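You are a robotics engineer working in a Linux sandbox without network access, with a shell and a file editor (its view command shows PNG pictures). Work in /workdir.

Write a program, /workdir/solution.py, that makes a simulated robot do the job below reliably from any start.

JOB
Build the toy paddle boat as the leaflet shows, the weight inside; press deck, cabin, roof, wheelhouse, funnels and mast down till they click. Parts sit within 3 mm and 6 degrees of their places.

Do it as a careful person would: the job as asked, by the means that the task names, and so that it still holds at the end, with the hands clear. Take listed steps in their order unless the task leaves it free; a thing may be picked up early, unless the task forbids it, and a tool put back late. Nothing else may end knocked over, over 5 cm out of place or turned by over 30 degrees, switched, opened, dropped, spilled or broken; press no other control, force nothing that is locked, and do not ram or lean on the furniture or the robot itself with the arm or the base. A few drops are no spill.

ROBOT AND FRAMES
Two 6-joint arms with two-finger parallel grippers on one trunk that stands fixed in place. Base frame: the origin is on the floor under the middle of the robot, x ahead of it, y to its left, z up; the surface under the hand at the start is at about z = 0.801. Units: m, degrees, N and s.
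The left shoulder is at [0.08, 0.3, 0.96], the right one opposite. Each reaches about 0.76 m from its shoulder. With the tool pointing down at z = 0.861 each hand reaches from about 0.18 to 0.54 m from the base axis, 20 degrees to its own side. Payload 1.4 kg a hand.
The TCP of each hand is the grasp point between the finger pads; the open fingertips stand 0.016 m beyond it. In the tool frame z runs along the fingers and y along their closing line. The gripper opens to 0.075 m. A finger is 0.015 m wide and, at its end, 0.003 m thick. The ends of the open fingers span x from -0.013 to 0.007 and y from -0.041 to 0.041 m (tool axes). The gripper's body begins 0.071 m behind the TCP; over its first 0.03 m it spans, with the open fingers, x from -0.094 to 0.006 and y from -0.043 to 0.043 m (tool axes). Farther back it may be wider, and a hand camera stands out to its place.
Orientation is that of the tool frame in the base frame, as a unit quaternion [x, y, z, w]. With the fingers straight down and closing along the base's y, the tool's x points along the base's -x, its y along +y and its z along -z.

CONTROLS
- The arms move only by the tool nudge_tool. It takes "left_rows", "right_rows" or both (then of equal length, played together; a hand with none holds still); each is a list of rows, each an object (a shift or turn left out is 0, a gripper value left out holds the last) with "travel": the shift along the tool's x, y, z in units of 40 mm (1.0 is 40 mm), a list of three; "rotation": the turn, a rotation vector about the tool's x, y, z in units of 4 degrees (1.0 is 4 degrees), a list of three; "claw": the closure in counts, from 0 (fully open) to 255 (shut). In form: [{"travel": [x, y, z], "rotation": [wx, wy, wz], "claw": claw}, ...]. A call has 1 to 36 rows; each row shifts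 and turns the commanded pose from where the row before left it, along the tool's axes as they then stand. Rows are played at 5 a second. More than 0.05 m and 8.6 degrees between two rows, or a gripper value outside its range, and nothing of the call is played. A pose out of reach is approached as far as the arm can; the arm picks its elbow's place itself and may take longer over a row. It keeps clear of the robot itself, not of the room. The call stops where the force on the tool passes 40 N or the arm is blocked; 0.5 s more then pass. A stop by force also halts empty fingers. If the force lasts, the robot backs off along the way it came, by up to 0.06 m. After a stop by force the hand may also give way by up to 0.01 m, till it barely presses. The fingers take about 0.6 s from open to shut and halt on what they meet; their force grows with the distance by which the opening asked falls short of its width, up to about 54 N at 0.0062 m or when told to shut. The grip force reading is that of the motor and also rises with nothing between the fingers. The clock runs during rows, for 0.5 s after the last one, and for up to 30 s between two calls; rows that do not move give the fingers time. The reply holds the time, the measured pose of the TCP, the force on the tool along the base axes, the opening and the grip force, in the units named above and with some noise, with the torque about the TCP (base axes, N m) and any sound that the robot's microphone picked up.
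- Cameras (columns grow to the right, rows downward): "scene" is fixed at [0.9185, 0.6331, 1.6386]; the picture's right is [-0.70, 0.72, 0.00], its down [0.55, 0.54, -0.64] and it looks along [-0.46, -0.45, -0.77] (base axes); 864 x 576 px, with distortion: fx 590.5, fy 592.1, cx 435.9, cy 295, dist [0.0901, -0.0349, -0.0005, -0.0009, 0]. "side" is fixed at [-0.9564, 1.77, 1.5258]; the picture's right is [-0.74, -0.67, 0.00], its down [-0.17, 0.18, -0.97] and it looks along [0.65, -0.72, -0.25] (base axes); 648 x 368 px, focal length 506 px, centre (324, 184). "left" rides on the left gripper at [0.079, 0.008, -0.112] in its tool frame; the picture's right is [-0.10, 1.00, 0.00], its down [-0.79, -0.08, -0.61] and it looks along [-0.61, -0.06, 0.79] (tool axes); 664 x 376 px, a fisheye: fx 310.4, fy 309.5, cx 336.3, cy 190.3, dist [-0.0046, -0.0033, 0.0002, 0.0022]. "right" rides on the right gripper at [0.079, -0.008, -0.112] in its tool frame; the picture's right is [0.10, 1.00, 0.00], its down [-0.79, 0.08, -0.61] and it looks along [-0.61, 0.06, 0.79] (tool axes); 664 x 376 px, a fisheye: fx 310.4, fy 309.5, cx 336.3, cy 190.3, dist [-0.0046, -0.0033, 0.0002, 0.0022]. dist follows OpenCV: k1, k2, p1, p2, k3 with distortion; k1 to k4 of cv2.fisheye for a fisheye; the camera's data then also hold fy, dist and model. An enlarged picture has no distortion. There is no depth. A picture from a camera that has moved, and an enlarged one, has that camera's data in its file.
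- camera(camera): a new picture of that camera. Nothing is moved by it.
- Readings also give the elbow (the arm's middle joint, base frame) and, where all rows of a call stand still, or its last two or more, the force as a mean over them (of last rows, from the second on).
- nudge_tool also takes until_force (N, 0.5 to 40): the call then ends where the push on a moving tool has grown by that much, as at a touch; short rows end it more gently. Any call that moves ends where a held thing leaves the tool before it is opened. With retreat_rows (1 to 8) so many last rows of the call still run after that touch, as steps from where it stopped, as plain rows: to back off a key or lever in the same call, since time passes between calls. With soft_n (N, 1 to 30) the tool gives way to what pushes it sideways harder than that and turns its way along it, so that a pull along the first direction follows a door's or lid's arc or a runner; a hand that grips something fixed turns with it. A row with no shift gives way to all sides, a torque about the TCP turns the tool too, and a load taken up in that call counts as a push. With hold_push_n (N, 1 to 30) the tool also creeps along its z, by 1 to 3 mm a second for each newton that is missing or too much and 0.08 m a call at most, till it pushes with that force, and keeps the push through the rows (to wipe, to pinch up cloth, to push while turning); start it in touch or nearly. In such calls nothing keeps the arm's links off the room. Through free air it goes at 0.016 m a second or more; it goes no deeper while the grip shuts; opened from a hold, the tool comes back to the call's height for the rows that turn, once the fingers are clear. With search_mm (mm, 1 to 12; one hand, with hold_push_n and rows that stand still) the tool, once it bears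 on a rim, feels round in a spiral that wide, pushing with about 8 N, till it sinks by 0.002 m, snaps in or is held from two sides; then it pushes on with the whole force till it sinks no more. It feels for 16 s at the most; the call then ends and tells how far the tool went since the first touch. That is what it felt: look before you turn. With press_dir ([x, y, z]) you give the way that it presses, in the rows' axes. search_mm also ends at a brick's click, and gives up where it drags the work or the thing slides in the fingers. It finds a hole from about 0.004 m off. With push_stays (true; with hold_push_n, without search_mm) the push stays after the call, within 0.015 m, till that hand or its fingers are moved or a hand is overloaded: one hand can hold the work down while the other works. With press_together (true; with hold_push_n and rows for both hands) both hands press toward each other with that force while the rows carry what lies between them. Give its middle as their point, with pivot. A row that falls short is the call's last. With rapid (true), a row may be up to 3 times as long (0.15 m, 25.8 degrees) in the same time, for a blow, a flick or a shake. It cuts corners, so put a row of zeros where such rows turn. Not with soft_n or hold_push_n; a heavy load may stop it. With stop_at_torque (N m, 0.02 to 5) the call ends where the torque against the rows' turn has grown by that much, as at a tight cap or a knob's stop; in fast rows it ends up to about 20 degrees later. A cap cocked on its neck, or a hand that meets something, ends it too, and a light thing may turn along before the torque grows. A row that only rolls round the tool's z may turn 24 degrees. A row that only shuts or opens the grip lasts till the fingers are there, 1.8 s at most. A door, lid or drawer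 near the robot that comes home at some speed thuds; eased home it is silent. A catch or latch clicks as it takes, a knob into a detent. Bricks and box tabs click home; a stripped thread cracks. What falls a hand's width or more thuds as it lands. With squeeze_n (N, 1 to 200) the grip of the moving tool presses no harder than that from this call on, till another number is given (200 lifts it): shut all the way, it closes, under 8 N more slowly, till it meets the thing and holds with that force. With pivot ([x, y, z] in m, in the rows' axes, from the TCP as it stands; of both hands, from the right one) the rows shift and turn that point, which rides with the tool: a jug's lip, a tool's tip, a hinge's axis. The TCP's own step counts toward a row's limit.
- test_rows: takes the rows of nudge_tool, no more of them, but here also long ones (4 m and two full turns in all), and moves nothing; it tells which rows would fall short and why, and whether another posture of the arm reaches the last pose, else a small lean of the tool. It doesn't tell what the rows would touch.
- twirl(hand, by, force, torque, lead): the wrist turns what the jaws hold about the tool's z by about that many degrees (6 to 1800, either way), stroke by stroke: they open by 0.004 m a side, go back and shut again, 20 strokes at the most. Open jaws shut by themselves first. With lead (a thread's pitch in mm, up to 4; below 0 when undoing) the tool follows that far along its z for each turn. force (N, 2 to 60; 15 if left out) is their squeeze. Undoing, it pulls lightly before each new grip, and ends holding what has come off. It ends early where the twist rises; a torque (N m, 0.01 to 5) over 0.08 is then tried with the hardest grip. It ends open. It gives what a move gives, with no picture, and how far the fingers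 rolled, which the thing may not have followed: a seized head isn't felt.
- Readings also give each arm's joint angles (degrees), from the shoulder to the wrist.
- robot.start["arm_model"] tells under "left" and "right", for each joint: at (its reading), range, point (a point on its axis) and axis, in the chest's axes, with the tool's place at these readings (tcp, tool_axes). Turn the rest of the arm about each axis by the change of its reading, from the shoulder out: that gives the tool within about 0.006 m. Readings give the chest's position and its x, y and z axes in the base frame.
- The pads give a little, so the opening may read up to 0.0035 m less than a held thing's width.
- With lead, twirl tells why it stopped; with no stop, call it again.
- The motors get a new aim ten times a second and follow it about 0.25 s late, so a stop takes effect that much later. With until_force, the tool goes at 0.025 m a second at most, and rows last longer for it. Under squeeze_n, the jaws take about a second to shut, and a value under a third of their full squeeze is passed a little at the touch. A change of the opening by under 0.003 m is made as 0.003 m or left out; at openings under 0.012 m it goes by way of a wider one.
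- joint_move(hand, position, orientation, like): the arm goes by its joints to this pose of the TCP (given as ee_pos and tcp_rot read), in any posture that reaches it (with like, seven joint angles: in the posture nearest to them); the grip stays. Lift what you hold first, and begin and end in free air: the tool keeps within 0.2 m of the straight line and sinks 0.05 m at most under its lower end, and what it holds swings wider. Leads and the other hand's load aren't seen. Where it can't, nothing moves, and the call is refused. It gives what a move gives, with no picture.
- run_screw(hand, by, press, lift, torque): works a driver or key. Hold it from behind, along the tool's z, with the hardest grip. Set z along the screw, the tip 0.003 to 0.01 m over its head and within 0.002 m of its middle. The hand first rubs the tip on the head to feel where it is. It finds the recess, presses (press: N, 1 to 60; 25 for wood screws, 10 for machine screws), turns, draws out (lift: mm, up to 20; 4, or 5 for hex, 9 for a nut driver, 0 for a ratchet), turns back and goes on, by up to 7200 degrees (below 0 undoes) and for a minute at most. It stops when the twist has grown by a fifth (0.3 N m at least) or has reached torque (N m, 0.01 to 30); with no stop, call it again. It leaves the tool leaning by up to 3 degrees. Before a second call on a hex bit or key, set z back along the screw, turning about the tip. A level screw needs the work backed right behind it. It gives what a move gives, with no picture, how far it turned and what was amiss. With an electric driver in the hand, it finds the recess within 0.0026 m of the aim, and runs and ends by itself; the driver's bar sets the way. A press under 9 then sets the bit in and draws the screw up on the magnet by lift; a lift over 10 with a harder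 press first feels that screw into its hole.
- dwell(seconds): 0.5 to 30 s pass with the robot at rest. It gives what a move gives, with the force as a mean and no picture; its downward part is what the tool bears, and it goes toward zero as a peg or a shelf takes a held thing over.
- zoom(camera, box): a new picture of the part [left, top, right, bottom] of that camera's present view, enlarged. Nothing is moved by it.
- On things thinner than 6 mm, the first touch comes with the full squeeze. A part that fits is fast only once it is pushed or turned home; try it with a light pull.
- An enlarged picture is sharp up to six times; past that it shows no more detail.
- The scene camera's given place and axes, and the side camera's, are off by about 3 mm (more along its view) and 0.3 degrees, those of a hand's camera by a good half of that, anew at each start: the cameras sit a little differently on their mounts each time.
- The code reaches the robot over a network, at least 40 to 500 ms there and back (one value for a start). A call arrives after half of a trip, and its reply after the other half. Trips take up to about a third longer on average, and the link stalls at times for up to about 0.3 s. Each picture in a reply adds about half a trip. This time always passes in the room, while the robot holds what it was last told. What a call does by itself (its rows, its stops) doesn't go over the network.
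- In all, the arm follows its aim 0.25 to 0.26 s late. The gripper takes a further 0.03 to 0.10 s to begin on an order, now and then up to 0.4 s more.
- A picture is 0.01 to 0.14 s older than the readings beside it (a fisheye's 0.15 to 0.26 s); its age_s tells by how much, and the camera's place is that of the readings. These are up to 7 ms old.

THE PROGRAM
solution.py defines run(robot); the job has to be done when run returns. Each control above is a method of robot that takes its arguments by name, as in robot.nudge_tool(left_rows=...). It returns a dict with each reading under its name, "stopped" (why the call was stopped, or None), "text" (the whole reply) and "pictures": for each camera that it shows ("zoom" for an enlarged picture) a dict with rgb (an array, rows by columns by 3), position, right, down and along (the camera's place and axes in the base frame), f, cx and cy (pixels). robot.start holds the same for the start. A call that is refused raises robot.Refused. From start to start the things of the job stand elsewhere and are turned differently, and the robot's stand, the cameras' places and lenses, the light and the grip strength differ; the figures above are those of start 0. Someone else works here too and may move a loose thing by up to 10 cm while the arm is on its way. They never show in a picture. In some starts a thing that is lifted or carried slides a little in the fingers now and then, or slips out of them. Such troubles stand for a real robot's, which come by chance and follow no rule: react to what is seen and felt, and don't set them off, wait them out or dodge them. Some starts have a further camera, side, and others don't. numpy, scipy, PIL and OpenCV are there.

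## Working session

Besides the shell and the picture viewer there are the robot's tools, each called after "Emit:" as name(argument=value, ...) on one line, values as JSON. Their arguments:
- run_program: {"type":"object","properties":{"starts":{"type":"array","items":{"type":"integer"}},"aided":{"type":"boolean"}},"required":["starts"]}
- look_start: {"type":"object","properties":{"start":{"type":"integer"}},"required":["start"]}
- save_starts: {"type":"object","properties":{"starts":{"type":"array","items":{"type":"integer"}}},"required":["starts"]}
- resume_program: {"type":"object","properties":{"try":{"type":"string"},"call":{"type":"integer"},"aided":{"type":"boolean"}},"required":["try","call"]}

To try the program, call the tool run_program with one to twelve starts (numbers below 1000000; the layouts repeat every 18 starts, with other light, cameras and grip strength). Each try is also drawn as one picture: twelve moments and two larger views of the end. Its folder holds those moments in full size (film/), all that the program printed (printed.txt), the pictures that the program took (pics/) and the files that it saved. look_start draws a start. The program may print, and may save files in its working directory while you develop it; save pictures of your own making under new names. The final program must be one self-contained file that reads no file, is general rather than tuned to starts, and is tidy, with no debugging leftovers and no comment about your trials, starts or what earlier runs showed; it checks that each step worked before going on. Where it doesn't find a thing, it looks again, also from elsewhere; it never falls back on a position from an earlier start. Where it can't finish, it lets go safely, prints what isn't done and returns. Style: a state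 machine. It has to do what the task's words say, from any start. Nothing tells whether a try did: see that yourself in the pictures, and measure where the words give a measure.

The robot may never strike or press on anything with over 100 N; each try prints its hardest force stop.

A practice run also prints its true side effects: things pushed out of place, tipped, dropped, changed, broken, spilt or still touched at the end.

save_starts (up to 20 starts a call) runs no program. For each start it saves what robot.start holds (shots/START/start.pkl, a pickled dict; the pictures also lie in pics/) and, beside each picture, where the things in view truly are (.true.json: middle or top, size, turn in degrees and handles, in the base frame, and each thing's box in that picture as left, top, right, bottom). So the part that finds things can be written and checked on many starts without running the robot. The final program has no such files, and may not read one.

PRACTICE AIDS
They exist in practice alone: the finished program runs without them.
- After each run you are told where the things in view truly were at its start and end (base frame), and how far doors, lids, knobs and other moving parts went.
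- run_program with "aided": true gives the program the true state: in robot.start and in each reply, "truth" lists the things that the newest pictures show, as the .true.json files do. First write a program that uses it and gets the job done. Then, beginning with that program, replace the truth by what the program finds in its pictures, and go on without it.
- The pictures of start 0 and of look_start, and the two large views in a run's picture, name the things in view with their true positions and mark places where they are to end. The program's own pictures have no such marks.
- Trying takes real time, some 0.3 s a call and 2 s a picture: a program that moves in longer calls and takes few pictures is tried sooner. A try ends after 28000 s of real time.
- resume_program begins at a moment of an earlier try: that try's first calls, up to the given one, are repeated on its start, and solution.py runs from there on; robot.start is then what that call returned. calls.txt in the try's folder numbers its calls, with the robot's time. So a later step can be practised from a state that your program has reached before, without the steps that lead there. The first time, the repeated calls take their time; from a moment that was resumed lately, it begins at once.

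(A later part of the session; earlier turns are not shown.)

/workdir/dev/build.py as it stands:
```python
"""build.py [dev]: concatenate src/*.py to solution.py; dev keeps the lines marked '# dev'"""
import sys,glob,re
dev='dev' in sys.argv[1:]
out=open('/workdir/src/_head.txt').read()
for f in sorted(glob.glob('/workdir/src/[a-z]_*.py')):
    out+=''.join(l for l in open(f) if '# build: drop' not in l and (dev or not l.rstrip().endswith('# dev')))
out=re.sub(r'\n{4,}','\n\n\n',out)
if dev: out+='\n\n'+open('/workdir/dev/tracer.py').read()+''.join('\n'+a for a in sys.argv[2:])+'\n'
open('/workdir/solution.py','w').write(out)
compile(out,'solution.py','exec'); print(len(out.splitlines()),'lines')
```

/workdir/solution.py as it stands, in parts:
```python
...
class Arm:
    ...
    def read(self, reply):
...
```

View /workdir/v/a.png

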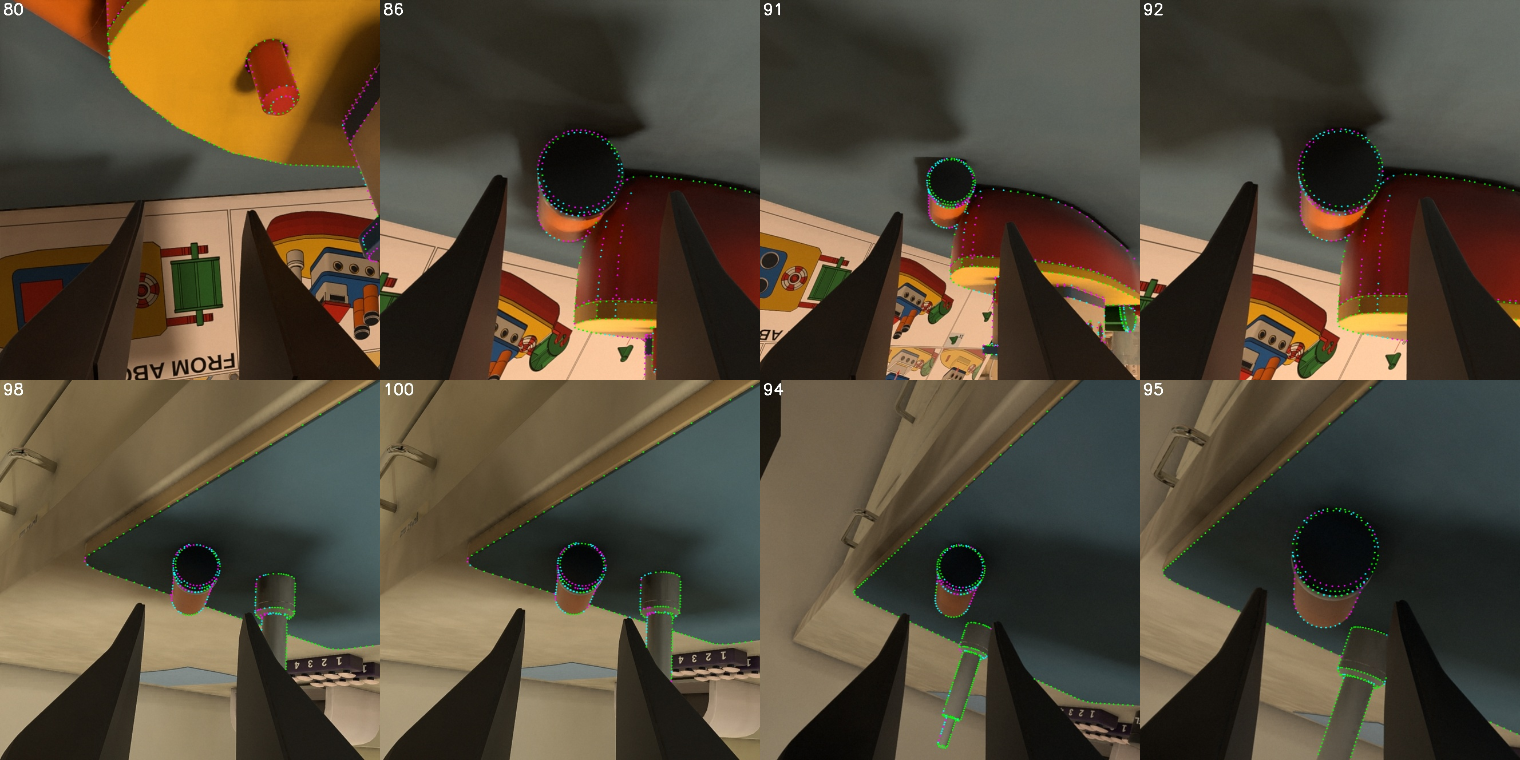

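```bash
cd /workdir; cp -r src src_028; python dev/build.py; awk 'length>120' solution.py | wc -l; grep -n "trace\|TR\[\|# dev\|truth\|open(\|pickle\|inject\|INJECT\|build:" solution.py | head; sed -n 1,45p solution.py; python -c "import ast;ast.parse(open('solution.py').read())"; ls runs/028_start83 | grep -v "^o[0-9]"; cat dev/end.py
```

```text
2583 lines
0
"""Builds the toy paddle boat.

The parts are found by fitting their models to pictures from the two hand cameras. The same fits tell how far each hand
is from where its joints say it is. One hand carries a part while the other watches it meet its seat. The state machine
at the end of this file works through the leaflet's steps, and checks each one before it goes on.
"""

import itertools
import math
from dataclasses import dataclass
from enum import Enum, auto
from functools import cache, cached_property

import cv2
import numpy as np
from scipy.spatial import ConvexHull, Delaunay
from scipy.spatial.transform import Rotation

cv2.setNumThreads(1)

# ----------------------------------------------------------------------------
# Poses: 4 x 4 matrices, lengths in metres
# ----------------------------------------------------------------------------

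MM = 0.001
DEG = math.pi / 180
X, Y, Z = np.eye(3)


def unit(v):
    v = np.asarray(v, float)
    return v / np.maximum(np.linalg.norm(v, axis=-1, keepdims=True), 1e-12)


def length(v):
    return float(np.linalg.norm(v))


def turn(vector):
    if np.ndim(vector) > 1:
        return Rotation.from_rotvec(vector).as_matrix()
    return cv2.Rodrigues(np.asarray(vector, float).reshape(3, 1))[0]


def turn_vector(rotation):
calls.txt
film
film.png
looks.pkl
out.txt
pics
printed.txt
solution.py
start.pkl
"""end.py RUNGLOB...: true end offsets from the logged truth (aided runs)"""
import sys,glob,pickle,numpy as np
np.set_printoptions(precision=1,suppress=True,linewidth=200)
WANT={'metal weight':(12,0,7.4),'boat deck':(21,0,18.2),'life ring':(-49,0,18.5),'paddle wheel':(-98,0,10.5),'boat cabin':(12,0,30.5),'cabin roof':(12,0,53.7),'boat wheelhouse':(32.5,0,68),'boat mast':(76,0,54),'green flag':(86,0,84),'boat hull':(0,0,0)}
for g in sys.argv[1:]:
  for d in sorted(glob.glob('/workdir/runs/%s_*'%g)):
    try: f=open(d+'/looks.pkl','rb')
    except OSError: continue
    last=None
    try:
        while 1: last=pickle.load(f)
    except EOFError: pass
    T=last['truth']
    if not all(n in T for n in WANT): print(d[-12:],'incomplete'); continue
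    fix=['boat hull','boat deck','boat cabin','cabin roof','boat wheelhouse','boat mast','life ring']
    A=np.array([WANT[n] for n in fix],float); B=np.array([T[n]['centre'] for n in fix])*1000
    a=(A-A.mean(0))[:,:2]@[1,1j]; b=(B-B.mean(0))[:,:2]@[1,1j]
    yaw=np.angle((b*a.conj()).sum()/abs((b*a.conj()).sum())+np.exp(1j*np.radians(T['boat hull']['yaw'])))
    R=np.array([[np.cos(yaw),-np.sin(yaw),0],[np.sin(yaw),np.cos(yaw),0],[0,0,1]])
    E={n:(np.array(T[n]['centre'])*1000-B.mean(0))@R+A.mean(0)-WANT[n] for n in WANT}
    P={p[0]:p[1] for p in last['parts']}
    est=(np.linalg.inv(P['hull'])@P['paddle wheel'])[1,3]*1000 if P['hull'] is not None and P['paddle wheel'] is not None else 0
    w=max(E,key=lambda n:np.linalg.norm(E[n]))
    print(d[-12:],'wheel',E['paddle wheel'],'est %.1f'%est,'flag',E['green flag'],'%.0f'%((T['green flag']['yaw']-np.degrees(yaw)+180)%360-180),'ring',E['life ring'],'worst',w,'%.1f'%np.linalg.norm(E[w]))
```

```bash
cd /workdir; grep -n "#" solution.py | grep -v "# ---" | cut -c1-140; grep -n -i "trial\|earlier\|layout\|todo\|debug" solution.py; grep -n "print(" solution.py
```

```text
22:# Poses: 4 x 4 matrices, lengths in metres
112:# Arm kinematics. Joints: yaw, shoulder, elbow, wrist pitch, wrist yaw, roll
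206:# Meshes. A solid is a list of (triangle, paint), in millimetres
397:# The kit. A part stands on z = 0 with x towards the bow, as it does on the boat
519:# The work place, in the axes of the board's top: x to the back, y to the left
556:# The hand, in tool axes
581:# Colours. A tint is the logarithm of red and of blue over green, with the picture balanced on the mat
587:# Paint, palest tint, deepest tint, how far a tint may lie off the line between them, range of brightness
663:# Frames, what is believed about them, and camera views
816:# Fitting the edges of the models to pictures
965:# What each kind of part is like, how it can be held and where it belongs
968:# Places on the pad that may bear on a part: x and z in tool axes, in millimetres, and the cost of using them
987:    paints: list  # by which it is spotted
988:    ups: list  # its directions that may point up when it lies loose
989:    folds: int = 1  # its symmetry about z
991:    depth: float = 0.0  # how far it slides onto its seat
992:    drop: float = 0.0  # how far above the seat it may be let go
993:    twist: float = 0.0  # how far it may be worked to and fro
995:    flips: bool = False  # it is the same upside down
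996:    lookalike: tuple = ()  # a turn, in degrees, after which it looks nearly but not quite the same
1071:# The leaflet's steps in their order: the kind of part, the step that it sits on, and its seat there in millimetres
1121:# Finding the board and the parts
1313:# An arm: its readings, and where its hand and camera truly are
1321:# Balls that enclose the hand: middle in tool axes and radius, in millimetres
1445:# What the robot knows of its work place
1448:# How well a picture has to bear out a part, from 0 to 1
1450:# How far a part may move between two pictures: on the board, and on its seat or in a hand
1613:# Planning: free room, routes, viewpoints and grips
1617:WIDENING = np.array([0.15, 0.15, 0.05])  # how fast a route has to gain free room on leaving its ends
1766:# The room that may be left between an open finger and its part, and how deep a plan may let a fingertip touch
2007:# Moving the arms and taking pictures
2011:SQUEEZE, PUSHES = 40, (9, 15, 20, 25, 30, 34)  # newtons
2225:# The state machine
2274:                print(f"Setback: {setback}")
2579:        print(f"Not done: {'; '.join(faults)}." if faults else "The boat is built.")
```

Emit:
run_program(starts=[96,97,98,99,100,101,102,103,104,105,106,107])

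```text
start 96: the program ran to its end; ended at 671 s after 441 calls; force stops 0; side effects: none; picture: runs/029_start96/film.png
truly, at the start (base frame, m): boat hull middle [0.446, -0.027, 0.837], turned -96.0 degrees; metal weight middle [0.39, 0.135, 0.821], turned 61.0 degrees; paddle wheel middle [0.428, 0.263, 0.832], turned -96.0 degrees; green flag middle [0.545, 0.092, 0.818], turned -23.0 degrees; life ring middle [0.361, 0.075, 0.815], turned -137.0 degrees; boat deck middle [0.527, 0.245, 0.819], turned -96.0 degrees; boat cabin middle [0.309, -0.409, 0.827], turned -98.0 degrees; cabin roof middle [0.38, -0.246, 0.824], turned -127.0 degrees; boat wheelhouse middle [0.36, -0.022, 0.825], turned -151.0 degrees; orange funnel middle [0.506, -0.083, 0.819], turned 132.0 degrees; orange funnel middle [0.542, -0.428, 0.811], turned -178.0 degrees; boat mast middle [0.36, -0.392, 0.85], turned -96.0 degrees; dabber dish middle [0.584, -0.331, 0.892], slid to -0.0 (shut 0.0, open 0.004); polish remover dabber middle [0.584, -0.331, 0.843], turned -96.0 degrees; gel pot lid middle [0.571, -0.441, 0.829], turned -96.0 degrees; gel polish pot middle [0.571, -0.441, 0.813], turned -96.0 degrees
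truly, at the end (base frame, m): boat hull middle [0.445, -0.026, 0.837], turned -96.0 degrees; metal weight middle [0.444, -0.038, 0.845], turned 84.0 degrees; paddle wheel middle [0.455, 0.072, 0.848], turned -96.0 degrees; green flag middle [0.437, -0.111, 0.921], turned -95.0 degrees; life ring middle [0.449, 0.023, 0.856], turned 17.0 degrees; boat deck middle [0.443, -0.047, 0.855], turned -96.0 degrees; boat cabin middle [0.444, -0.038, 0.868], turned -96.0 degrees; cabin roof middle [0.444, -0.038, 0.891], turned -96.0 degrees; boat wheelhouse middle [0.442, -0.058, 0.905], turned -95.0 degrees; orange funnel middle [0.462, -0.014, 0.912], turned 151.0 degrees; orange funnel middle [0.432, -0.011, 0.912], turned -115.0 degrees; boat mast middle [0.437, -0.101, 0.891], turned -94.0 degrees; dabber dish middle [0.584, -0.331, 0.892], slid to -0.0 (shut 0.0, open 0.004); gel pot lid middle [0.572, -0.441, 0.829], turned -96.0 degrees; first false fingernail middle [0.564, -0.508, 0.821], turned -96.0 degrees; second false fingernail middle [0.562, -0.524, 0.821], turned -96.0 degrees
truly, parts that move: dabber dish slides from 0 (shut) to 4 (open) mm: -0 at the start, -0 to -0 on the way, -0 at the end; nail care drawer slides from 0 (shut) to 425 (open) mm: 0 at the start, 0 to 0 on the way, 0 at the end
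The boat is built.

start 97: the program ran to its end; ended at 665 s after 455 calls; force stops 0; side effects: none; picture: runs/029_start97/film.png
truly, at the start (base frame, m): boat hull middle [0.545, -0.077, 0.84], turned -72.0 degrees; metal weight middle [0.423, -0.064, 0.823], turned -102.0 degrees; paddle wheel middle [0.413, 0.226, 0.834], turned -168.0 degrees; green flag middle [0.416, 0.326, 0.821], turned -99.0 degrees; life ring middle [0.421, 0.032, 0.817], turned -166.0 degrees; boat deck middle [0.532, 0.222, 0.822], turned -82.0 degrees; boat cabin middle [0.545, -0.251, 0.829], turned 4.0 degrees; cabin roof middle [0.582, -0.381, 0.826], turned -88.0 degrees; boat wheelhouse middle [0.432, -0.139, 0.827], turned -30.0 degrees; orange funnel middle [0.485, -0.342, 0.822], turned -69.0 degrees; orange funnel middle [0.54, -0.469, 0.822], turned 169.0 degrees; boat mast middle [0.479, -0.444, 0.853], turned -88.0 degrees; boat work board middle [0.508, -0.073, 0.813], turned -88.0 degrees; spare toothbrush head middle [0.666, 0.232, 0.842], turned -88.0 degrees; tweezers middle [0.674, 0.308, 0.807], turned -8.0 degrees; spare toothbrush head middle [0.667, 0.202, 0.842], turned -88.0 degrees
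truly, at the end (base frame, m): boat hull middle [0.512, -0.136, 0.84], turned -119.0 degrees; metal weight middle [0.507, -0.147, 0.847], turned -119.0 degrees; paddle wheel middle [0.56, -0.051, 0.85], turned -119.0 degrees; green flag middle [0.471, -0.212, 0.924], turned -119.0 degrees; life ring middle [0.537, -0.093, 0.858], turned -142.0 degrees; boat deck middle [0.502, -0.155, 0.858], turned -119.0 degrees; boat cabin middle [0.507, -0.147, 0.87], turned 61.0 degrees; cabin roof middle [0.507, -0.147, 0.893], turned -119.0 degrees; boat wheelhouse middle [0.497, -0.164, 0.908], turned -28.0 degrees; orange funnel middle [0.505, -0.118, 0.915], turned 149.0 degrees; orange funnel middle [0.532, -0.132, 0.915], turned 160.0 degrees; boat mast middle [0.476, -0.203, 0.894], turned -97.0 degrees; dabber dish middle [0.692, -0.352, 0.894], slid to -0.0 (shut 0.0, open 0.004); pacifier middle [0.67, 0.417, 0.827], turned -88.0 degrees; gel pot lid middle [0.696, -0.462, 0.831], turned -88.0 degrees; polish remover dabber middle [0.692, -0.352, 0.846], turned -88.0 degrees
truly, parts that move: dabber dish slides from 0 (shut) to 4 (open) mm: -0 at the start, -0 to -0 on the way, -0 at the end; nail care drawer slides from 0 (shut) to 425 (open) mm: 0 at the start, 0 to 0 on the way, 0 at the end; makeup drawer slides from 0 (shut) to 425 (open) mm: 0 at the start, 0 to 0 on the way, 0 at the end
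The boat is built.

start 98: the program ran to its end; ended at 780 s after 486 calls; force stops 0; side effects: none; picture: runs/029_start98/film.png
truly, at the start (base frame, m): boat hull middle [0.543, -0.086, 0.834], turned 80.0 degrees; metal weight middle [0.496, 0.072, 0.818], turned -11.0 degrees; paddle wheel middle [0.43, 0.001, 0.829], turned -154.0 degrees; green flag middle [0.513, 0.345, 0.815], turned 17.0 degrees; life ring middle [0.489, 0.272, 0.812], turned 28.0 degrees; boat deck middle [0.598, 0.276, 0.816], turned -87.0 degrees; boat cabin middle [0.574, -0.258, 0.824], turned -93.0 degrees; cabin roof middle [0.555, -0.447, 0.821], turned 115.0 degrees; boat wheelhouse middle [0.47, -0.496, 0.822], turned -66.0 degrees; orange funnel middle [0.415, -0.295, 0.816], turned 83.0 degrees; orange funnel middle [0.421, -0.125, 0.816], turned -23.0 degrees; boat mast middle [0.46, -0.438, 0.847], turned -93.0 degrees; boat work board middle [0.517, -0.071, 0.807], turned -93.0 degrees; dabber dish middle [0.68, -0.363, 0.889], slid to -0.0 (shut 0.0, open 0.004); polish remover dabber middle [0.68, -0.363, 0.84], turned -93.0 degrees; spare toothbrush head middle [0.697, 0.221, 0.837], turned -93.0 degrees
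truly, at the end (base frame, m): boat hull middle [0.495, -0.165, 0.834], turned 59.0 degrees; metal weight middle [0.501, -0.155, 0.842], turned 60.0 degrees; paddle wheel middle [0.445, -0.25, 0.845], turned -120.0 degrees; green flag middle [0.538, -0.091, 0.918], turned 60.0 degrees; life ring middle [0.469, -0.208, 0.853], turned 46.0 degrees; boat deck middle [0.505, -0.147, 0.852], turned 59.0 degrees; boat cabin middle [0.501, -0.155, 0.865], turned -121.0 degrees; cabin roof middle [0.501, -0.155, 0.888], turned 59.0 degrees; boat wheelhouse middle [0.511, -0.138, 0.902], turned 60.0 degrees; orange funnel middle [0.501, -0.184, 0.909], turned 139.0 degrees; orange funnel middle [0.475, -0.169, 0.909], turned 142.0 degrees; boat mast middle [0.533, -0.1, 0.888], turned -14.0 degrees; dabber dish middle [0.68, -0.363, 0.889], slid to -0.0 (shut 0.0, open 0.004); gel pot lid middle [0.675, -0.473, 0.826], turned -93.0 degrees; polish remover dabber middle [0.68, -0.363, 0.84], turned -93.0 degrees; first false fingernail middle [0.672, -0.541, 0.819], turned -93.0 degrees
truly, parts that move: dabber dish slides from 0 (shut) to 4 (open) mm: -0 at the start, -0 to -0 on the way, -0 at the end; nail care drawer slides from 0 (shut) to 425 (open) mm: 0 at the start, 0 to 0 on the way, 0 at the end; makeup drawer slides from 0 (shut) to 425 (open) mm: 0 at the start, 0 to 0 on the way, 0 at the end
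The boat is built.

start 99: the program ran to its end; ended at 804 s after 466 calls; force stops 0; side effects: none; picture: runs/029_start99/film.png
truly, at the start (base frame, m): boat hull middle [0.494, -0.173, 0.838], turned -95.0 degrees; metal weight middle [0.436, -0.035, 0.821], turned -79.0 degrees; paddle wheel middle [0.545, 0.265, 0.828], turned 168.0 degrees; green flag middle [0.473, 0.054, 0.819], turned -54.0 degrees; life ring middle [0.418, 0.178, 0.815], turned -141.0 degrees; boat deck middle [0.57, 0.1, 0.82], turned -95.0 degrees; boat cabin middle [0.521, -0.325, 0.827], turned -10.0 degrees; cabin roof middle [0.546, -0.461, 0.824], turned -96.0 degrees; boat wheelhouse middle [0.419, -0.462, 0.825], turned 146.0 degrees; orange funnel middle [0.477, -0.561, 0.819], turned 164.0 degrees; orange funnel middle [0.473, -0.38, 0.819], turned -14.0 degrees; boat mast middle [0.414, -0.539, 0.851], turned -95.0 degrees; pacifier middle [0.71, 0.292, 0.825], turned -95.0 degrees; tweezers middle [0.7, 0.183, 0.805], turned -15.0 degrees; makeup drawer middle [0.636, 0.227, 0.661], slid to 0.0 (shut 0.0, open 0.425); spare toothbrush head middle [0.683, 0.108, 0.84], turned -95.0 degrees
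truly, at the end (base frame, m): boat hull middle [0.486, -0.175, 0.838], turned -96.0 degrees; metal weight middle [0.486, -0.186, 0.845], turned 84.0 degrees; paddle wheel middle [0.497, -0.077, 0.848], turned 84.0 degrees; green flag middle [0.478, -0.261, 0.922], turned -95.0 degrees; life ring middle [0.492, -0.126, 0.856], turned -133.0 degrees; boat deck middle [0.484, -0.196, 0.856], turned -96.0 degrees; boat cabin middle [0.485, -0.187, 0.868], turned 85.0 degrees; cabin roof middle [0.485, -0.187, 0.891], turned -96.0 degrees; boat wheelhouse middle [0.483, -0.206, 0.905], turned 84.0 degrees; orange funnel middle [0.503, -0.163, 0.912], turned -133.0 degrees; orange funnel middle [0.473, -0.16, 0.912], turned 125.0 degrees; boat mast middle [0.479, -0.25, 0.892], turned -93.0 degrees; dabber dish middle [0.637, -0.475, 0.892], slid to -0.0 (shut 0.0, open 0.004); polish remover dabber middle [0.637, -0.475, 0.844], turned -95.0 degrees; gel pot lid middle [0.626, -0.584, 0.829], turned -95.0 degrees; gel polish pot middle [0.626, -0.584, 0.813], turned -95.0 degrees
truly, parts that move: makeup drawer slides from 0 (shut) to 425 (open) mm: 0 at the start, 0 to 0 on the way, 0 at the end; dabber dish slides from 0 (shut) to 4 (open) mm: -0 at the start, -0 to -0 on the way, -0 at the end; nail care drawer slides from 0 (shut) to 425 (open) mm: 0 at the start, 0 to 0 on the way, 0 at the end
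The boat is built.

start 100: the program ran to its end; ended at 743 s after 408 calls; force stops 0; side effects: none; picture: runs/029_start100/film.png
truly, at the start (base frame, m): boat hull middle [0.366, -0.069, 0.827], turned -107.0 degrees; metal weight middle [0.355, 0.223, 0.81], turned 150.0 degrees; paddle wheel middle [0.29, 0.301, 0.821], turned 151.0 degrees; green flag middle [0.339, 0.335, 0.796], turned -167.0 degrees; life ring middle [0.476, -0.094, 0.804], turned 15.0 degrees; boat deck middle [0.437, 0.178, 0.809], turned -87.0 degrees; boat cabin middle [0.453, -0.303, 0.816], turned -133.0 degrees; cabin roof middle [0.478, -0.434, 0.813], turned 137.0 degrees; boat wheelhouse middle [0.499, -0.519, 0.814], turned -74.0 degrees; orange funnel middle [0.47, -0.051, 0.809], turned 105.0 degrees; orange funnel middle [0.357, -0.243, 0.809], turned -166.0 degrees; boat mast middle [0.372, -0.477, 0.84], turned -87.0 degrees; boat work board middle [0.395, -0.106, 0.8], turned -87.0 degrees; spare toothbrush head middle [0.549, 0.172, 0.829], turned -87.0 degrees; spare toothbrush head middle [0.547, 0.202, 0.829], turned -87.0 degrees; dabber dish middle [0.584, -0.382, 0.881], slid to -0.0 (shut 0.0, open 0.004)
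truly, at the end (base frame, m): boat hull middle [0.366, -0.069, 0.827], turned -106.0 degrees; metal weight middle [0.362, -0.08, 0.834], turned -106.0 degrees; paddle wheel middle [0.393, 0.025, 0.837], turned 74.0 degrees; green flag middle [0.342, -0.152, 0.911], turned -106.0 degrees; life ring middle [0.38, -0.022, 0.845], turned -132.0 degrees; boat deck middle [0.36, -0.089, 0.845], turned -106.0 degrees; boat cabin middle [0.363, -0.08, 0.857], turned -106.0 degrees; cabin roof middle [0.363, -0.08, 0.88], turned -106.0 degrees; boat wheelhouse middle [0.357, -0.1, 0.895], turned -106.0 degrees; orange funnel middle [0.355, -0.052, 0.902], turned 137.0 degrees; orange funnel middle [0.384, -0.06, 0.902], turned 154.0 degrees; boat mast middle [0.345, -0.142, 0.881], turned -25.0 degrees; dabber dish middle [0.584, -0.382, 0.881], slid to -0.0 (shut 0.0, open 0.004); pacifier middle [0.549, 0.387, 0.814], turned -87.0 degrees; dental retainer middle [0.559, 0.479, 0.797], turned -67.0 degrees; polish remover dabber middle [0.584, -0.382, 0.833], turned -87.0 degrees
truly, parts that move: dabber dish slides from 0 (shut) to 4 (open) mm: -0 at the start, -0 to -0 on the way, -0 at the end; nail care drawer slides from 0 (shut) to 425 (open) mm: 0 at the start, 0 to 0 on the way, 0 at the end; roller set switch turns from -11 (shut) to 11 (open) degrees: -11 at the start, -11 to -11 on the way, -11 at the end; makeup drawer slides from 0 (shut) to 425 (open) mm: 0 at the start, 0 to 0 on the way, 0 at the end
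The boat is built.

start 101: the program ran to its end; ended at 720 s after 427 calls; force stops 0; side effects: none; picture: runs/029_start101/film.png
truly, at the start (base frame, m): boat hull middle [0.472, -0.093, 0.828], turned -92.0 degrees; metal weight middle [0.437, 0.316, 0.811], turned -155.0 degrees; paddle wheel middle [0.428, 0.128, 0.822], turned -91.0 degrees; green flag middle [0.371, 0.074, 0.809], turned -84.0 degrees; life ring middle [0.394, -0.006, 0.805], turned 53.0 degrees; boat deck middle [0.53, 0.185, 0.81], turned -92.0 degrees; boat cabin middle [0.497, -0.403, 0.817], turned -92.0 degrees; cabin roof middle [0.396, -0.363, 0.814], turned -78.0 degrees; boat wheelhouse middle [0.468, -0.246, 0.815], turned -25.0 degrees; orange funnel middle [0.46, -0.541, 0.805], turned 94.0 degrees; orange funnel middle [0.566, -0.172, 0.809], turned -63.0 degrees; boat mast middle [0.417, -0.463, 0.841], turned -92.0 degrees; dabber dish middle [0.636, -0.384, 0.882], slid to -0.0 (shut 0.0, open 0.004); polish remover dabber middle [0.636, -0.384, 0.834], turned -92.0 degrees; gel pot lid middle [0.633, -0.494, 0.819], turned -92.0 degrees; spare toothbrush head middle [0.641, 0.201, 0.83], turned -92.0 degrees
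truly, at the end (base frame, m): boat hull middle [0.47, -0.094, 0.828], turned -90.0 degrees; metal weight middle [0.47, -0.106, 0.835], turned 90.0 degrees; paddle wheel middle [0.472, 0.004, 0.838], turned -90.0 degrees; green flag middle [0.47, -0.18, 0.912], turned -93.0 degrees; life ring middle [0.47, -0.045, 0.846], turned -157.0 degrees; boat deck middle [0.47, -0.115, 0.846], turned -90.0 degrees; boat cabin middle [0.47, -0.106, 0.858], turned -90.0 degrees; cabin roof middle [0.47, -0.106, 0.881], turned -90.0 degrees; boat wheelhouse middle [0.47, -0.126, 0.895], turned 90.0 degrees; orange funnel middle [0.455, -0.081, 0.902], turned -32.0 degrees; orange funnel middle [0.485, -0.081, 0.902], turned 148.0 degrees; boat mast middle [0.47, -0.17, 0.882], turned -85.0 degrees; dabber dish middle [0.636, -0.384, 0.882], slid to -0.0 (shut 0.0, open 0.004); polish remover dabber middle [0.636, -0.384, 0.834], turned -92.0 degrees; gel pot lid middle [0.633, -0.494, 0.819], turned -92.0 degrees; gel polish pot middle [0.633, -0.494, 0.803], turned -92.0 degrees
truly, parts that move: dabber dish slides from 0 (shut) to 4 (open) mm: -0 at the start, -0 to -0 on the way, -0 at the end; makeup drawer slides from 0 (shut) to 425 (open) mm: 0 at the start, 0 to 0 on the way, 0 at the end; nail care drawer slides from 0 (shut) to 425 (open) mm: 0 at the start, 0 to 0 on the way, 0 at the end; roller set switch turns from -11 (shut) to 11 (open) degrees: -11 at the start, -11 to -11 on the way, -11 at the end
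The boat is built.

start 102: the program ran to its end; ended at 692 s after 411 calls; force stops 0; side effects: none; picture: runs/029_start102/film.png
truly, at the start (base frame, m): boat hull middle [0.406, -0.04, 0.829], turned -91.0 degrees; metal weight middle [0.302, 0.04, 0.813], turned 164.0 degrees; paddle wheel middle [0.32, 0.28, 0.823], turned -26.0 degrees; green flag middle [0.323, 0.386, 0.81], turned 17.0 degrees; life ring middle [0.479, 0.077, 0.807], turned -95.0 degrees; boat deck middle [0.462, 0.237, 0.811], turned -91.0 degrees; boat cabin middle [0.464, -0.242, 0.819], turned -177.0 degrees; cabin roof middle [0.455, -0.404, 0.816], turned 126.0 degrees; boat wheelhouse middle [0.29, -0.256, 0.817], turned 178.0 degrees; orange funnel middle [0.283, -0.328, 0.811], turned 63.0 degrees; orange funnel middle [0.385, -0.335, 0.811], turned 42.0 degrees; boat mast middle [0.354, -0.411, 0.842], turned -91.0 degrees; boat work board middle [0.401, -0.042, 0.802], turned -91.0 degrees; spare toothbrush head middle [0.576, 0.242, 0.832], turned -91.0 degrees; spare toothbrush head middle [0.576, 0.212, 0.832], turned -91.0 degrees; dabber dish middle [0.573, -0.343, 0.884], slid to -0.0 (shut 0.0, open 0.004)
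truly, at the end (base frame, m): boat hull middle [0.401, -0.041, 0.829], turned -92.0 degrees; metal weight middle [0.401, -0.053, 0.837], turned -92.0 degrees; paddle wheel middle [0.402, 0.057, 0.84], turned -92.0 degrees; green flag middle [0.398, -0.128, 0.913], turned -91.0 degrees; life ring middle [0.402, 0.008, 0.848], turned 95.0 degrees; boat deck middle [0.4, -0.062, 0.847], turned -91.0 degrees; boat cabin middle [0.4, -0.053, 0.86], turned -92.0 degrees; cabin roof middle [0.4, -0.053, 0.883], turned -91.0 degrees; boat wheelhouse middle [0.4, -0.073, 0.897], turned 179.0 degrees; orange funnel middle [0.386, -0.028, 0.904], turned 160.0 degrees; orange funnel middle [0.416, -0.029, 0.904], turned -76.0 degrees; boat mast middle [0.399, -0.117, 0.883], turned -88.0 degrees; dabber dish middle [0.573, -0.343, 0.884], slid to -0.0 (shut 0.0, open 0.004); gel pot lid middle [0.57, -0.453, 0.821], turned -91.0 degrees; polish remover dabber middle [0.573, -0.343, 0.835], turned -91.0 degrees; first false fingernail middle [0.569, -0.521, 0.813], turned -91.0 degrees
truly, parts that move: dabber dish slides from 0 (shut) to 4 (open) mm: -0 at the start, -0 to -0 on the way, -0 at the end; nail care drawer slides from 0 (shut) to 425 (open) mm: 0 at the start, 0 to 0 on the way, 0 at the end; makeup drawer slides from 0 (shut) to 425 (open) mm: 0 at the start, 0 to 0 on the way, 0 at the end
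The boat is built.

start 103: the program ran to its end; ended at 633 s after 412 calls; force stops 0; side effects: none; picture: runs/029_start103/film.png
truly, at the start (base frame, m): boat hull middle [0.41, -0.021, 0.844], turned -89.0 degrees; metal weight middle [0.436, 0.391, 0.828], turned -156.0 degrees; paddle wheel middle [0.321, 0.186, 0.839], turned 29.0 degrees; green flag middle [0.438, 0.128, 0.825], turned 156.0 degrees; life ring middle [0.483, 0.08, 0.822], turned 154.0 degrees; boat deck middle [0.455, 0.259, 0.826], turned -89.0 degrees; boat cabin middle [0.452, -0.236, 0.834], turned 17.0 degrees; cabin roof middle [0.494, -0.385, 0.831], turned -81.0 degrees; boat wheelhouse middle [0.315, 0.002, 0.832], turned -9.0 degrees; orange funnel middle [0.333, -0.108, 0.826], turned -83.0 degrees; orange funnel middle [0.319, -0.343, 0.826], turned -125.0 degrees; boat mast middle [0.372, -0.393, 0.857], turned -89.0 degrees; spare toothbrush head middle [0.566, 0.28, 0.847], turned -89.0 degrees; spare toothbrush head middle [0.566, 0.25, 0.847], turned -89.0 degrees; dabber dish middle [0.586, -0.305, 0.899], slid to -0.0 (shut 0.0, open 0.004); polish remover dabber middle [0.586, -0.305, 0.85], turned -89.0 degrees
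truly, at the end (base frame, m): boat hull middle [0.406, -0.025, 0.844], turned -89.0 degrees; metal weight middle [0.406, -0.037, 0.852], turned 91.0 degrees; paddle wheel middle [0.404, 0.072, 0.855], turned -89.0 degrees; green flag middle [0.407, -0.112, 0.928], turned -90.0 degrees; life ring middle [0.405, 0.023, 0.863], turned 144.0 degrees; boat deck middle [0.406, -0.046, 0.862], turned -89.0 degrees; boat cabin middle [0.406, -0.037, 0.875], turned 91.0 degrees; cabin roof middle [0.406, -0.037, 0.898], turned -89.0 degrees; boat wheelhouse middle [0.406, -0.057, 0.912], turned -89.0 degrees; orange funnel middle [0.39, -0.012, 0.919], turned 176.0 degrees; orange funnel middle [0.42, -0.012, 0.919], turned 166.0 degrees; boat mast middle [0.407, -0.101, 0.898], turned -86.0 degrees; pacifier middle [0.572, 0.465, 0.832], turned -89.0 degrees; dabber dish middle [0.586, -0.305, 0.899], slid to -0.0 (shut 0.0, open 0.004); gel pot lid middle [0.588, -0.415, 0.836], turned -89.0 degrees; first false fingernail middle [0.589, -0.483, 0.829], turned -89.0 degrees
truly, parts that move: dabber dish slides from 0 (shut) to 4 (open) mm: -0 at the start, -0 to -0 on the way, -0 at the end; makeup drawer slides from 0 (shut) to 425 (open) mm: 0 at the start, 0 to 0 on the way, 0 at the end; nail care drawer slides from 0 (shut) to 425 (open) mm: 0 at the start, 0 to 0 on the way, 0 at the end
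The boat is built.

start 104: the program ran to its end; ended at 740 s after 457 calls; force stops 0; side effects: none; picture: runs/029_start104/film.png
truly, at the start (base frame, m): boat hull middle [0.399, 0.025, 0.839], turned -88.0 degrees; metal weight middle [0.309, 0.087, 0.822], turned 156.0 degrees; paddle wheel middle [0.302, 0.269, 0.833], turned 67.0 degrees; green flag middle [0.307, 0.161, 0.82], turned 38.0 degrees; life ring middle [0.304, 0.44, 0.816], turned -166.0 degrees; boat deck middle [0.444, 0.373, 0.821], turned 92.0 degrees; boat cabin middle [0.331, -0.144, 0.828], turned 158.0 degrees; cabin roof middle [0.441, -0.257, 0.825], turned -120.0 degrees; boat wheelhouse middle [0.306, -0.259, 0.826], turned 32.0 degrees; orange funnel middle [0.28, 0.035, 0.821], turned 165.0 degrees; orange funnel middle [0.345, -0.311, 0.821], turned 153.0 degrees; boat mast middle [0.369, -0.349, 0.852], turned -88.0 degrees; spare toothbrush head middle [0.549, 0.299, 0.841], turned -88.0 degrees; spare toothbrush head middle [0.547, 0.329, 0.841], turned -88.0 degrees; dabber dish middle [0.582, -0.255, 0.894], slid to -0.0 (shut 0.0, open 0.004); polish remover dabber middle [0.582, -0.255, 0.845], turned -88.0 degrees
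truly, at the end (base frame, m): boat hull middle [0.394, 0.02, 0.839], turned -88.0 degrees; metal weight middle [0.394, 0.009, 0.846], turned 92.0 degrees; paddle wheel middle [0.39, 0.118, 0.849], turned 92.0 degrees; green flag middle [0.397, -0.065, 0.923], turned -87.0 degrees; life ring middle [0.392, 0.069, 0.857], turned 54.0 degrees; boat deck middle [0.395, -0.001, 0.857], turned -88.0 degrees; boat cabin middle [0.394, 0.008, 0.869], turned -88.0 degrees; cabin roof middle [0.394, 0.008, 0.893], turned -88.0 degrees; boat wheelhouse middle [0.395, -0.012, 0.907], turned -178.0 degrees; orange funnel middle [0.379, 0.033, 0.914], turned 162.0 degrees; orange funnel middle [0.409, 0.034, 0.914], turned 83.0 degrees; boat mast middle [0.397, -0.056, 0.893], turned -76.0 degrees; pacifier middle [0.55, 0.514, 0.826], turned -88.0 degrees; spare toothbrush head middle [0.547, 0.329, 0.841], turned -88.0 degrees; tweezers middle [0.554, 0.405, 0.806], turned -8.0 degrees; spare toothbrush head middle [0.549, 0.299, 0.841], turned -88.0 degrees
truly, parts that move: dabber dish slides from 0 (shut) to 4 (open) mm: -0 at the start, -0 to -0 on the way, -0 at the end; nail care drawer slides from 0 (shut) to 425 (open) mm: 0 at the start, 0 to 0 on the way, 0 at the end; makeup drawer slides from 0 (shut) to 425 (open) mm: 0 at the start, 0 to 0 on the way, 0 at the end
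The boat is built.

start 105: the program ran to its end; ended at 906 s after 495 calls; force stops 0; side effects: none; picture: runs/029_start105/film.png
truly, at the start (base frame, m): boat hull middle [0.491, -0.03, 0.828], turned 124.0 degrees; metal weight middle [0.6, 0.355, 0.812], turned -18.0 degrees; paddle wheel middle [0.456, 0.29, 0.823], turned -52.0 degrees; green flag middle [0.471, 0.362, 0.809], turned -39.0 degrees; life ring middle [0.469, 0.177, 0.806], turned -139.0 degrees; boat deck middle [0.568, 0.238, 0.81], turned -96.0 degrees; boat cabin middle [0.5, -0.248, 0.818], turned 83.0 degrees; cabin roof middle [0.478, -0.456, 0.815], turned 143.0 degrees; boat wheelhouse middle [0.363, -0.214, 0.816], turned 163.0 degrees; orange funnel middle [0.368, -0.414, 0.81], turned -59.0 degrees; orange funnel middle [0.377, -0.316, 0.81], turned 23.0 degrees; boat mast middle [0.408, -0.401, 0.841], turned -96.0 degrees; spare toothbrush head middle [0.683, 0.257, 0.831], turned -96.0 degrees; spare toothbrush head middle [0.68, 0.227, 0.831], turned -96.0 degrees; second false fingernail middle [0.617, -0.519, 0.813], turned -96.0 degrees; third false fingernail middle [0.615, -0.535, 0.813], turned -96.0 degrees
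truly, at the end (base frame, m): boat hull middle [0.41, -0.047, 0.828], turned 85.0 degrees; metal weight middle [0.411, -0.034, 0.836], turned -95.0 degrees; paddle wheel middle [0.399, -0.143, 0.839], turned -95.0 degrees; green flag middle [0.418, 0.039, 0.913], turned 84.0 degrees; life ring middle [0.405, -0.095, 0.847], turned -121.0 degrees; boat deck middle [0.412, -0.026, 0.847], turned 85.0 degrees; boat cabin middle [0.411, -0.035, 0.859], turned 85.0 degrees; cabin roof middle [0.411, -0.035, 0.882], turned 85.0 degrees; boat wheelhouse middle [0.413, -0.015, 0.896], turned 175.0 degrees; orange funnel middle [0.424, -0.061, 0.903], turned -95.0 degrees; orange funnel middle [0.394, -0.058, 0.903], turned 31.0 degrees; boat mast middle [0.417, 0.029, 0.883], turned -83.0 degrees; dabber dish middle [0.636, -0.326, 0.883], slid to -0.0 (shut 0.0, open 0.004); gel pot lid middle [0.625, -0.436, 0.82], turned -96.0 degrees; first false fingernail middle [0.618, -0.503, 0.813], turned -96.0 degrees; second false fingernail middle [0.617, -0.519, 0.813], turned -96.0 degrees
truly, parts that move: dabber dish slides from 0 (shut) to 4 (open) mm: -0 at the start, -0 to -0 on the way, -0 at the end; nail care drawer slides from 0 (shut) to 425 (open) mm: 0 at the start, 0 to 0 on the way, 0 at the end; makeup drawer slides from 0 (shut) to 425 (open) mm: 0 at the start, 0 to 0 on the way, 0 at the end
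The boat is built.

start 106: the program ran to its end; ended at 614 s after 394 calls; force stops 0; side effects: none; picture: runs/029_start106/film.png
truly, at the start (base frame, m): boat hull middle [0.391, 0.082, 0.84], turned -101.0 degrees; metal weight middle [0.292, 0.145, 0.823], turned -55.0 degrees; paddle wheel middle [0.328, 0.32, 0.834], turned -89.0 degrees; green flag middle [0.322, 0.451, 0.821], turned -3.0 degrees; life ring middle [0.265, 0.235, 0.817], turned -15.0 degrees; boat deck middle [0.428, 0.314, 0.822], turned -89.0 degrees; boat cabin middle [0.352, -0.181, 0.829], turned -167.0 degrees; cabin roof middle [0.452, -0.242, 0.826], turned -170.0 degrees; boat wheelhouse middle [0.354, -0.109, 0.827], turned 113.0 degrees; orange funnel middle [0.418, -0.059, 0.822], turned 163.0 degrees; orange funnel middle [0.285, -0.179, 0.822], turned 0.0 degrees; boat mast middle [0.345, -0.339, 0.853], turned -89.0 degrees; spare toothbrush head middle [0.539, 0.305, 0.842], turned -89.0 degrees; spare toothbrush head middle [0.539, 0.335, 0.842], turned -89.0 degrees; dabber dish middle [0.559, -0.25, 0.894], slid to -0.0 (shut 0.0, open 0.004); polish remover dabber middle [0.559, -0.25, 0.846], turned -89.0 degrees
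truly, at the end (base frame, m): boat hull middle [0.389, 0.076, 0.84], turned -99.0 degrees; metal weight middle [0.387, 0.064, 0.847], turned -99.0 degrees; paddle wheel middle [0.404, 0.172, 0.85], turned 81.0 degrees; green flag middle [0.375, -0.009, 0.924], turned -99.0 degrees; life ring middle [0.397, 0.124, 0.858], turned -34.0 degrees; boat deck middle [0.385, 0.055, 0.858], turned -100.0 degrees; boat cabin middle [0.387, 0.064, 0.87], turned -100.0 degrees; cabin roof middle [0.387, 0.064, 0.893], turned -99.0 degrees; boat wheelhouse middle [0.384, 0.044, 0.907], turned 171.0 degrees; orange funnel middle [0.376, 0.091, 0.914], turned 171.0 degrees; orange funnel middle [0.406, 0.086, 0.914], turned 97.0 degrees; boat mast middle [0.376, 0.001, 0.894], turned -85.0 degrees; second false fingernail middle [0.563, -0.444, 0.824], turned -89.0 degrees; third false fingernail middle [0.563, -0.46, 0.824], turned -89.0 degrees; first false fingernail middle [0.562, -0.428, 0.824], turned -89.0 degrees; fourth false fingernail middle [0.563, -0.476, 0.824], turned -89.0 degrees
truly, parts that move: dabber dish slides from 0 (shut) to 4 (open) mm: -0 at the start, -0 to -0 on the way, -0 at the end; nail care drawer slides from 0 (shut) to 425 (open) mm: 0 at the start, 0 to 0 on the way, 0 at the end
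The boat is built.

start 107: the program ran to its end; ended at 662 s after 422 calls; force stops 0; side effects: none; picture: runs/029_start107/film.png
truly, at the start (base frame, m): boat hull middle [0.435, -0.136, 0.836], turned -112.0 degrees; metal weight middle [0.504, 0.317, 0.811], turned -172.0 degrees; paddle wheel middle [0.424, 0.239, 0.831], turned -110.0 degrees; green flag middle [0.376, 0.181, 0.817], turned -97.0 degrees; life ring middle [0.541, -0.107, 0.814], turned -96.0 degrees; boat deck middle [0.542, 0.137, 0.818], turned -96.0 degrees; boat cabin middle [0.443, -0.385, 0.826], turned -77.0 degrees; cabin roof middle [0.464, -0.526, 0.823], turned 92.0 degrees; boat wheelhouse middle [0.361, -0.421, 0.824], turned 141.0 degrees; orange funnel middle [0.344, -0.278, 0.818], turned 105.0 degrees; orange funnel middle [0.565, -0.527, 0.81], turned 131.0 degrees; boat mast middle [0.378, -0.5, 0.849], turned -96.0 degrees; pacifier middle [0.684, 0.327, 0.824], turned -96.0 degrees; tweezers middle [0.672, 0.218, 0.804], turned -16.0 degrees; spare toothbrush head middle [0.654, 0.144, 0.839], turned -96.0 degrees; makeup drawer middle [0.609, 0.263, 0.659], slid to 0.0 (shut 0.0, open 0.425)
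truly, at the end (base frame, m): boat hull middle [0.429, -0.134, 0.836], turned -112.0 degrees; metal weight middle [0.425, -0.145, 0.844], turned 68.0 degrees; paddle wheel middle [0.466, -0.044, 0.847], turned -112.0 degrees; green flag middle [0.397, -0.215, 0.92], turned -111.0 degrees; life ring middle [0.447, -0.088, 0.855], turned -91.0 degrees; boat deck middle [0.421, -0.154, 0.854], turned -112.0 degrees; boat cabin middle [0.425, -0.146, 0.867], turned 68.0 degrees; cabin roof middle [0.425, -0.146, 0.89], turned -112.0 degrees; boat wheelhouse middle [0.417, -0.164, 0.904], turned 69.0 degrees; orange funnel middle [0.448, -0.128, 0.911], turned 147.0 degrees; orange funnel middle [0.42, -0.117, 0.911], turned 58.0 degrees; boat mast middle [0.401, -0.205, 0.89], turned -118.0 degrees; dabber dish middle [0.602, -0.439, 0.891], slid to -0.0 (shut 0.0, open 0.004); polish remover dabber middle [0.602, -0.439, 0.842], turned -96.0 degrees; gel pot lid middle [0.59, -0.548, 0.828], turned -96.0 degrees; gel polish pot middle [0.59, -0.548, 0.812], turned -96.0 degrees
truly, parts that move: makeup drawer slides from 0 (shut) to 425 (open) mm: 0 at the start, 0 to 0 on the way, 0 at the end; first aid drawer slides from 0 (shut) to 425 (open) mm: 0 at the start, 0 to 0 on the way, 0 at the end; dabber dish slides from 0 (shut) to 4 (open) mm: -0 at the start, -0 to -0 on the way, -0 at the end; nail care drawer slides from 0 (shut) to 425 (open) mm: 0 at the start, 0 to 0 on the way, 0 at the end
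The boat is built.
```

```bash
cd /workdir; cat > dev/final.py <<'E'
import numpy as np,sys
# hull weight wheel flag ring deck cabin roof wheelhouse funnel funnel mast: x y z yaw
D={96:"445 -26 837 -96 444 -38 845 84 455 72 848 -96 437 -111 921 -95 449 23 856 17 443 -47 855 -96 444 -38 868 -96 444 -38 891 -96 442 -58 905 -95 462 -14 912 151 432 -11 912 -115 437 -101 891 -94",
97:"512 -136 840 -119 507 -147 847 -119 560 -51 850 -119 471 -212 924 -119 537 -93 858 -142 502 -155 858 -119 507 -147 870 61 507 -147 893 -119 497 -164 908 -28 505 -118 915 149 532 -132 915 160 476 -203 894 -97",
98:"495 -165 834 59 501 -155 842 60 445 -250 845 -120 538 -91 918 60 469 -208 853 46 505 -147 852 59 501 -155 865 -121 501 -155 888 59 511 -138 902 60 501 -184 909 139 475 -169 909 142 533 -100 888 -14",
99:"486 -175 838 -96 486 -186 845 84 497 -77 848 84 478 -261 922 -95 492 -126 856 -133 484 -196 856 -96 485 -187 868 85 485 -187 891 -96 483 -206 905 84 503 -163 912 -133 473 -160 912 125 479 -250 892 -93",
100:"366 -69 827 -106 362 -80 834 -106 393 25 837 74 342 -152 911 -106 380 -22 845 -132 360 -89 845 -106 363 -80 857 -106 363 -80 880 -106 357 -100 895 -106 355 -52 902 137 384 -60 902 154 345 -142 881 -25",
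101:"470 -94 828 -90 470 -106 835 90 472 4 838 -90 470 -180 912 -93 470 -45 846 -157 470 -115 846 -90 470 -106 858 -90 470 -106 881 -90 470 -126 895 90 455 -81 902 -32 485 -81 902 148 470 -170 882 -85",
102:"401 -41 829 -92 401 -53 837 -92 402 57 840 -92 398 -128 913 -91 402 8 848 95 400 -62 847 -91 400 -53 860 -92 400 -53 883 -91 400 -73 897 179 386 -28 904 160 416 -29 904 -76 399 -117 883 -88",
103:"406 -25 844 -89 406 -37 852 91 404 72 855 -89 407 -112 928 -90 405 23 863 144 406 -46 862 -89 406 -37 875 91 406 -37 898 -89 406 -57 912 -89 390 -12 919 176 420 -12 919 166 407 -101 898 -86",
104:"394 20 839 -88 394 9 846 92 390 118 849 92 397 -65 923 -87 392 69 857 54 395 -1 857 -88 394 8 869 -88 394 8 893 -88 395 -12 907 -178 379 33 914 162 409 34 914 83 397 -56 893 -76",
105:"410 -47 828 85 411 -34 836 -95 399 -143 839 -95 418 39 913 84 405 -95 847 -121 412 -26 847 85 411 -35 859 85 411 -35 882 85 413 -15 896 175 424 -61 903 -95 394 -58 903 31 417 29 883 -83",
106:"389 76 840 -99 387 64 847 -99 404 172 850 81 375 -9 924 -99 397 124 858 -34 385 55 858 -100 387 64 870 -100 387 64 893 -99 384 44 907 171 376 91 914 171 406 86 914 97 376 1 894 -85",
107:"429 -134 836 -112 425 -145 844 68 466 -44 847 -112 397 -215 920 -111 447 -88 855 -91 421 -154 854 -112 425 -146 867 68 425 -146 890 -112 417 -164 904 69 448 -128 911 147 420 -117 911 58 401 -205 890 -118"}
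N='hull weight wheel flag ring deck cabin roof wheelhouse funnel funnel mast'.split()
W=np.array([(0,0,0),(12,0,7.4),(-98,0,10.5),(86,0,84),(-49,0,18.5),(21,0,18.2),(12,0,30.5),(12,0,53.7),(32,0,68),(-13,15,75),(-13,15,75),(76,0,54)])
SYM=[360,180,180,360,0,360,180,360,90,0,0,0]
for s,t in D.items():
    A=np.array(t.split(),float).reshape(12,4); y=np.radians(A[0,3]); R=np.array([[np.cos(y),-np.sin(y),0],[np.sin(y),np.cos(y),0],[0,0,1]])
    L=(A[:,:3]-A[0,:3])@R; assert L[9,1]*L[10,1]<0; L[9:11,1]=abs(L[9:11,1]); e=np.linalg.norm(L-W,axis=1)
    a=[abs((A[k,3]-A[0,3]+m/2)%m-m/2) if m else 0 for k,m in enumerate(SYM)]
    print(s,'worst %s %.1f mm; %s %.0f deg'%(N[e.argmax()],e.max(),N[np.argmax(a)],max(a)))
E
python dev/final.py; head -5 runs/029_start96/calls.txt | cut -c1-220; for d in runs/029_*; do echo $d snaps $(grep -c snap $d/calls.txt) other $(grep -c -i "thud\|pop\|stopped\|left the" $d/calls.txt) "|" $(cat $d/printed.txt); done
```

```text
96 worst ring 1.3 mm; flag 1 deg
97 worst ring 1.3 mm; wheelhouse 1 deg
98 worst ring 1.4 mm; weight 1 deg
99 worst weight 1.6 mm; flag 1 deg
100 worst weight 1.0 mm; hull 0 deg
101 worst wheel 2.1 mm; flag 3 deg
102 worst wheel 2.5 mm; flag 1 deg
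103 worst wheel 1.1 mm; flag 1 deg
104 worst weight 1.1 mm; flag 1 deg
105 worst wheel 3.0 mm; flag 1 deg
106 worst funnel 1.1 mm; deck 1 deg
107 worst flag 1.3 mm; flag 1 deg
1 1.8 s nudge_tool
2 4.0 s nudge_tool
3 5.5 s nudge_tool
4 7.7 s nudge_tool
5 7.8 s zoom
runs/029_start100 snaps 0 other 0 | The boat is built.
runs/029_start101 snaps 0 other 0 | The boat is built.
runs/029_start102 snaps 0 other 0 | The boat is built.
runs/029_start103 snaps 0 other 0 | The boat is built.
runs/029_start104 snaps 0 other 0 | The boat is built.
runs/029_start105 snaps 0 other 0 | The boat is built.
runs/029_start106 snaps 0 other 0 | The boat is built.
runs/029_start107 snaps 0 other 0 | The boat is built.
runs/029_start96 snaps 0 other 0 | The boat is built.
runs/029_start97 snaps 0 other 0 | The boat is built.
runs/029_start98 snaps 0 other 0 | The boat is built.
runs/029_start99 snaps 0 other 0 | The boat is built.
```

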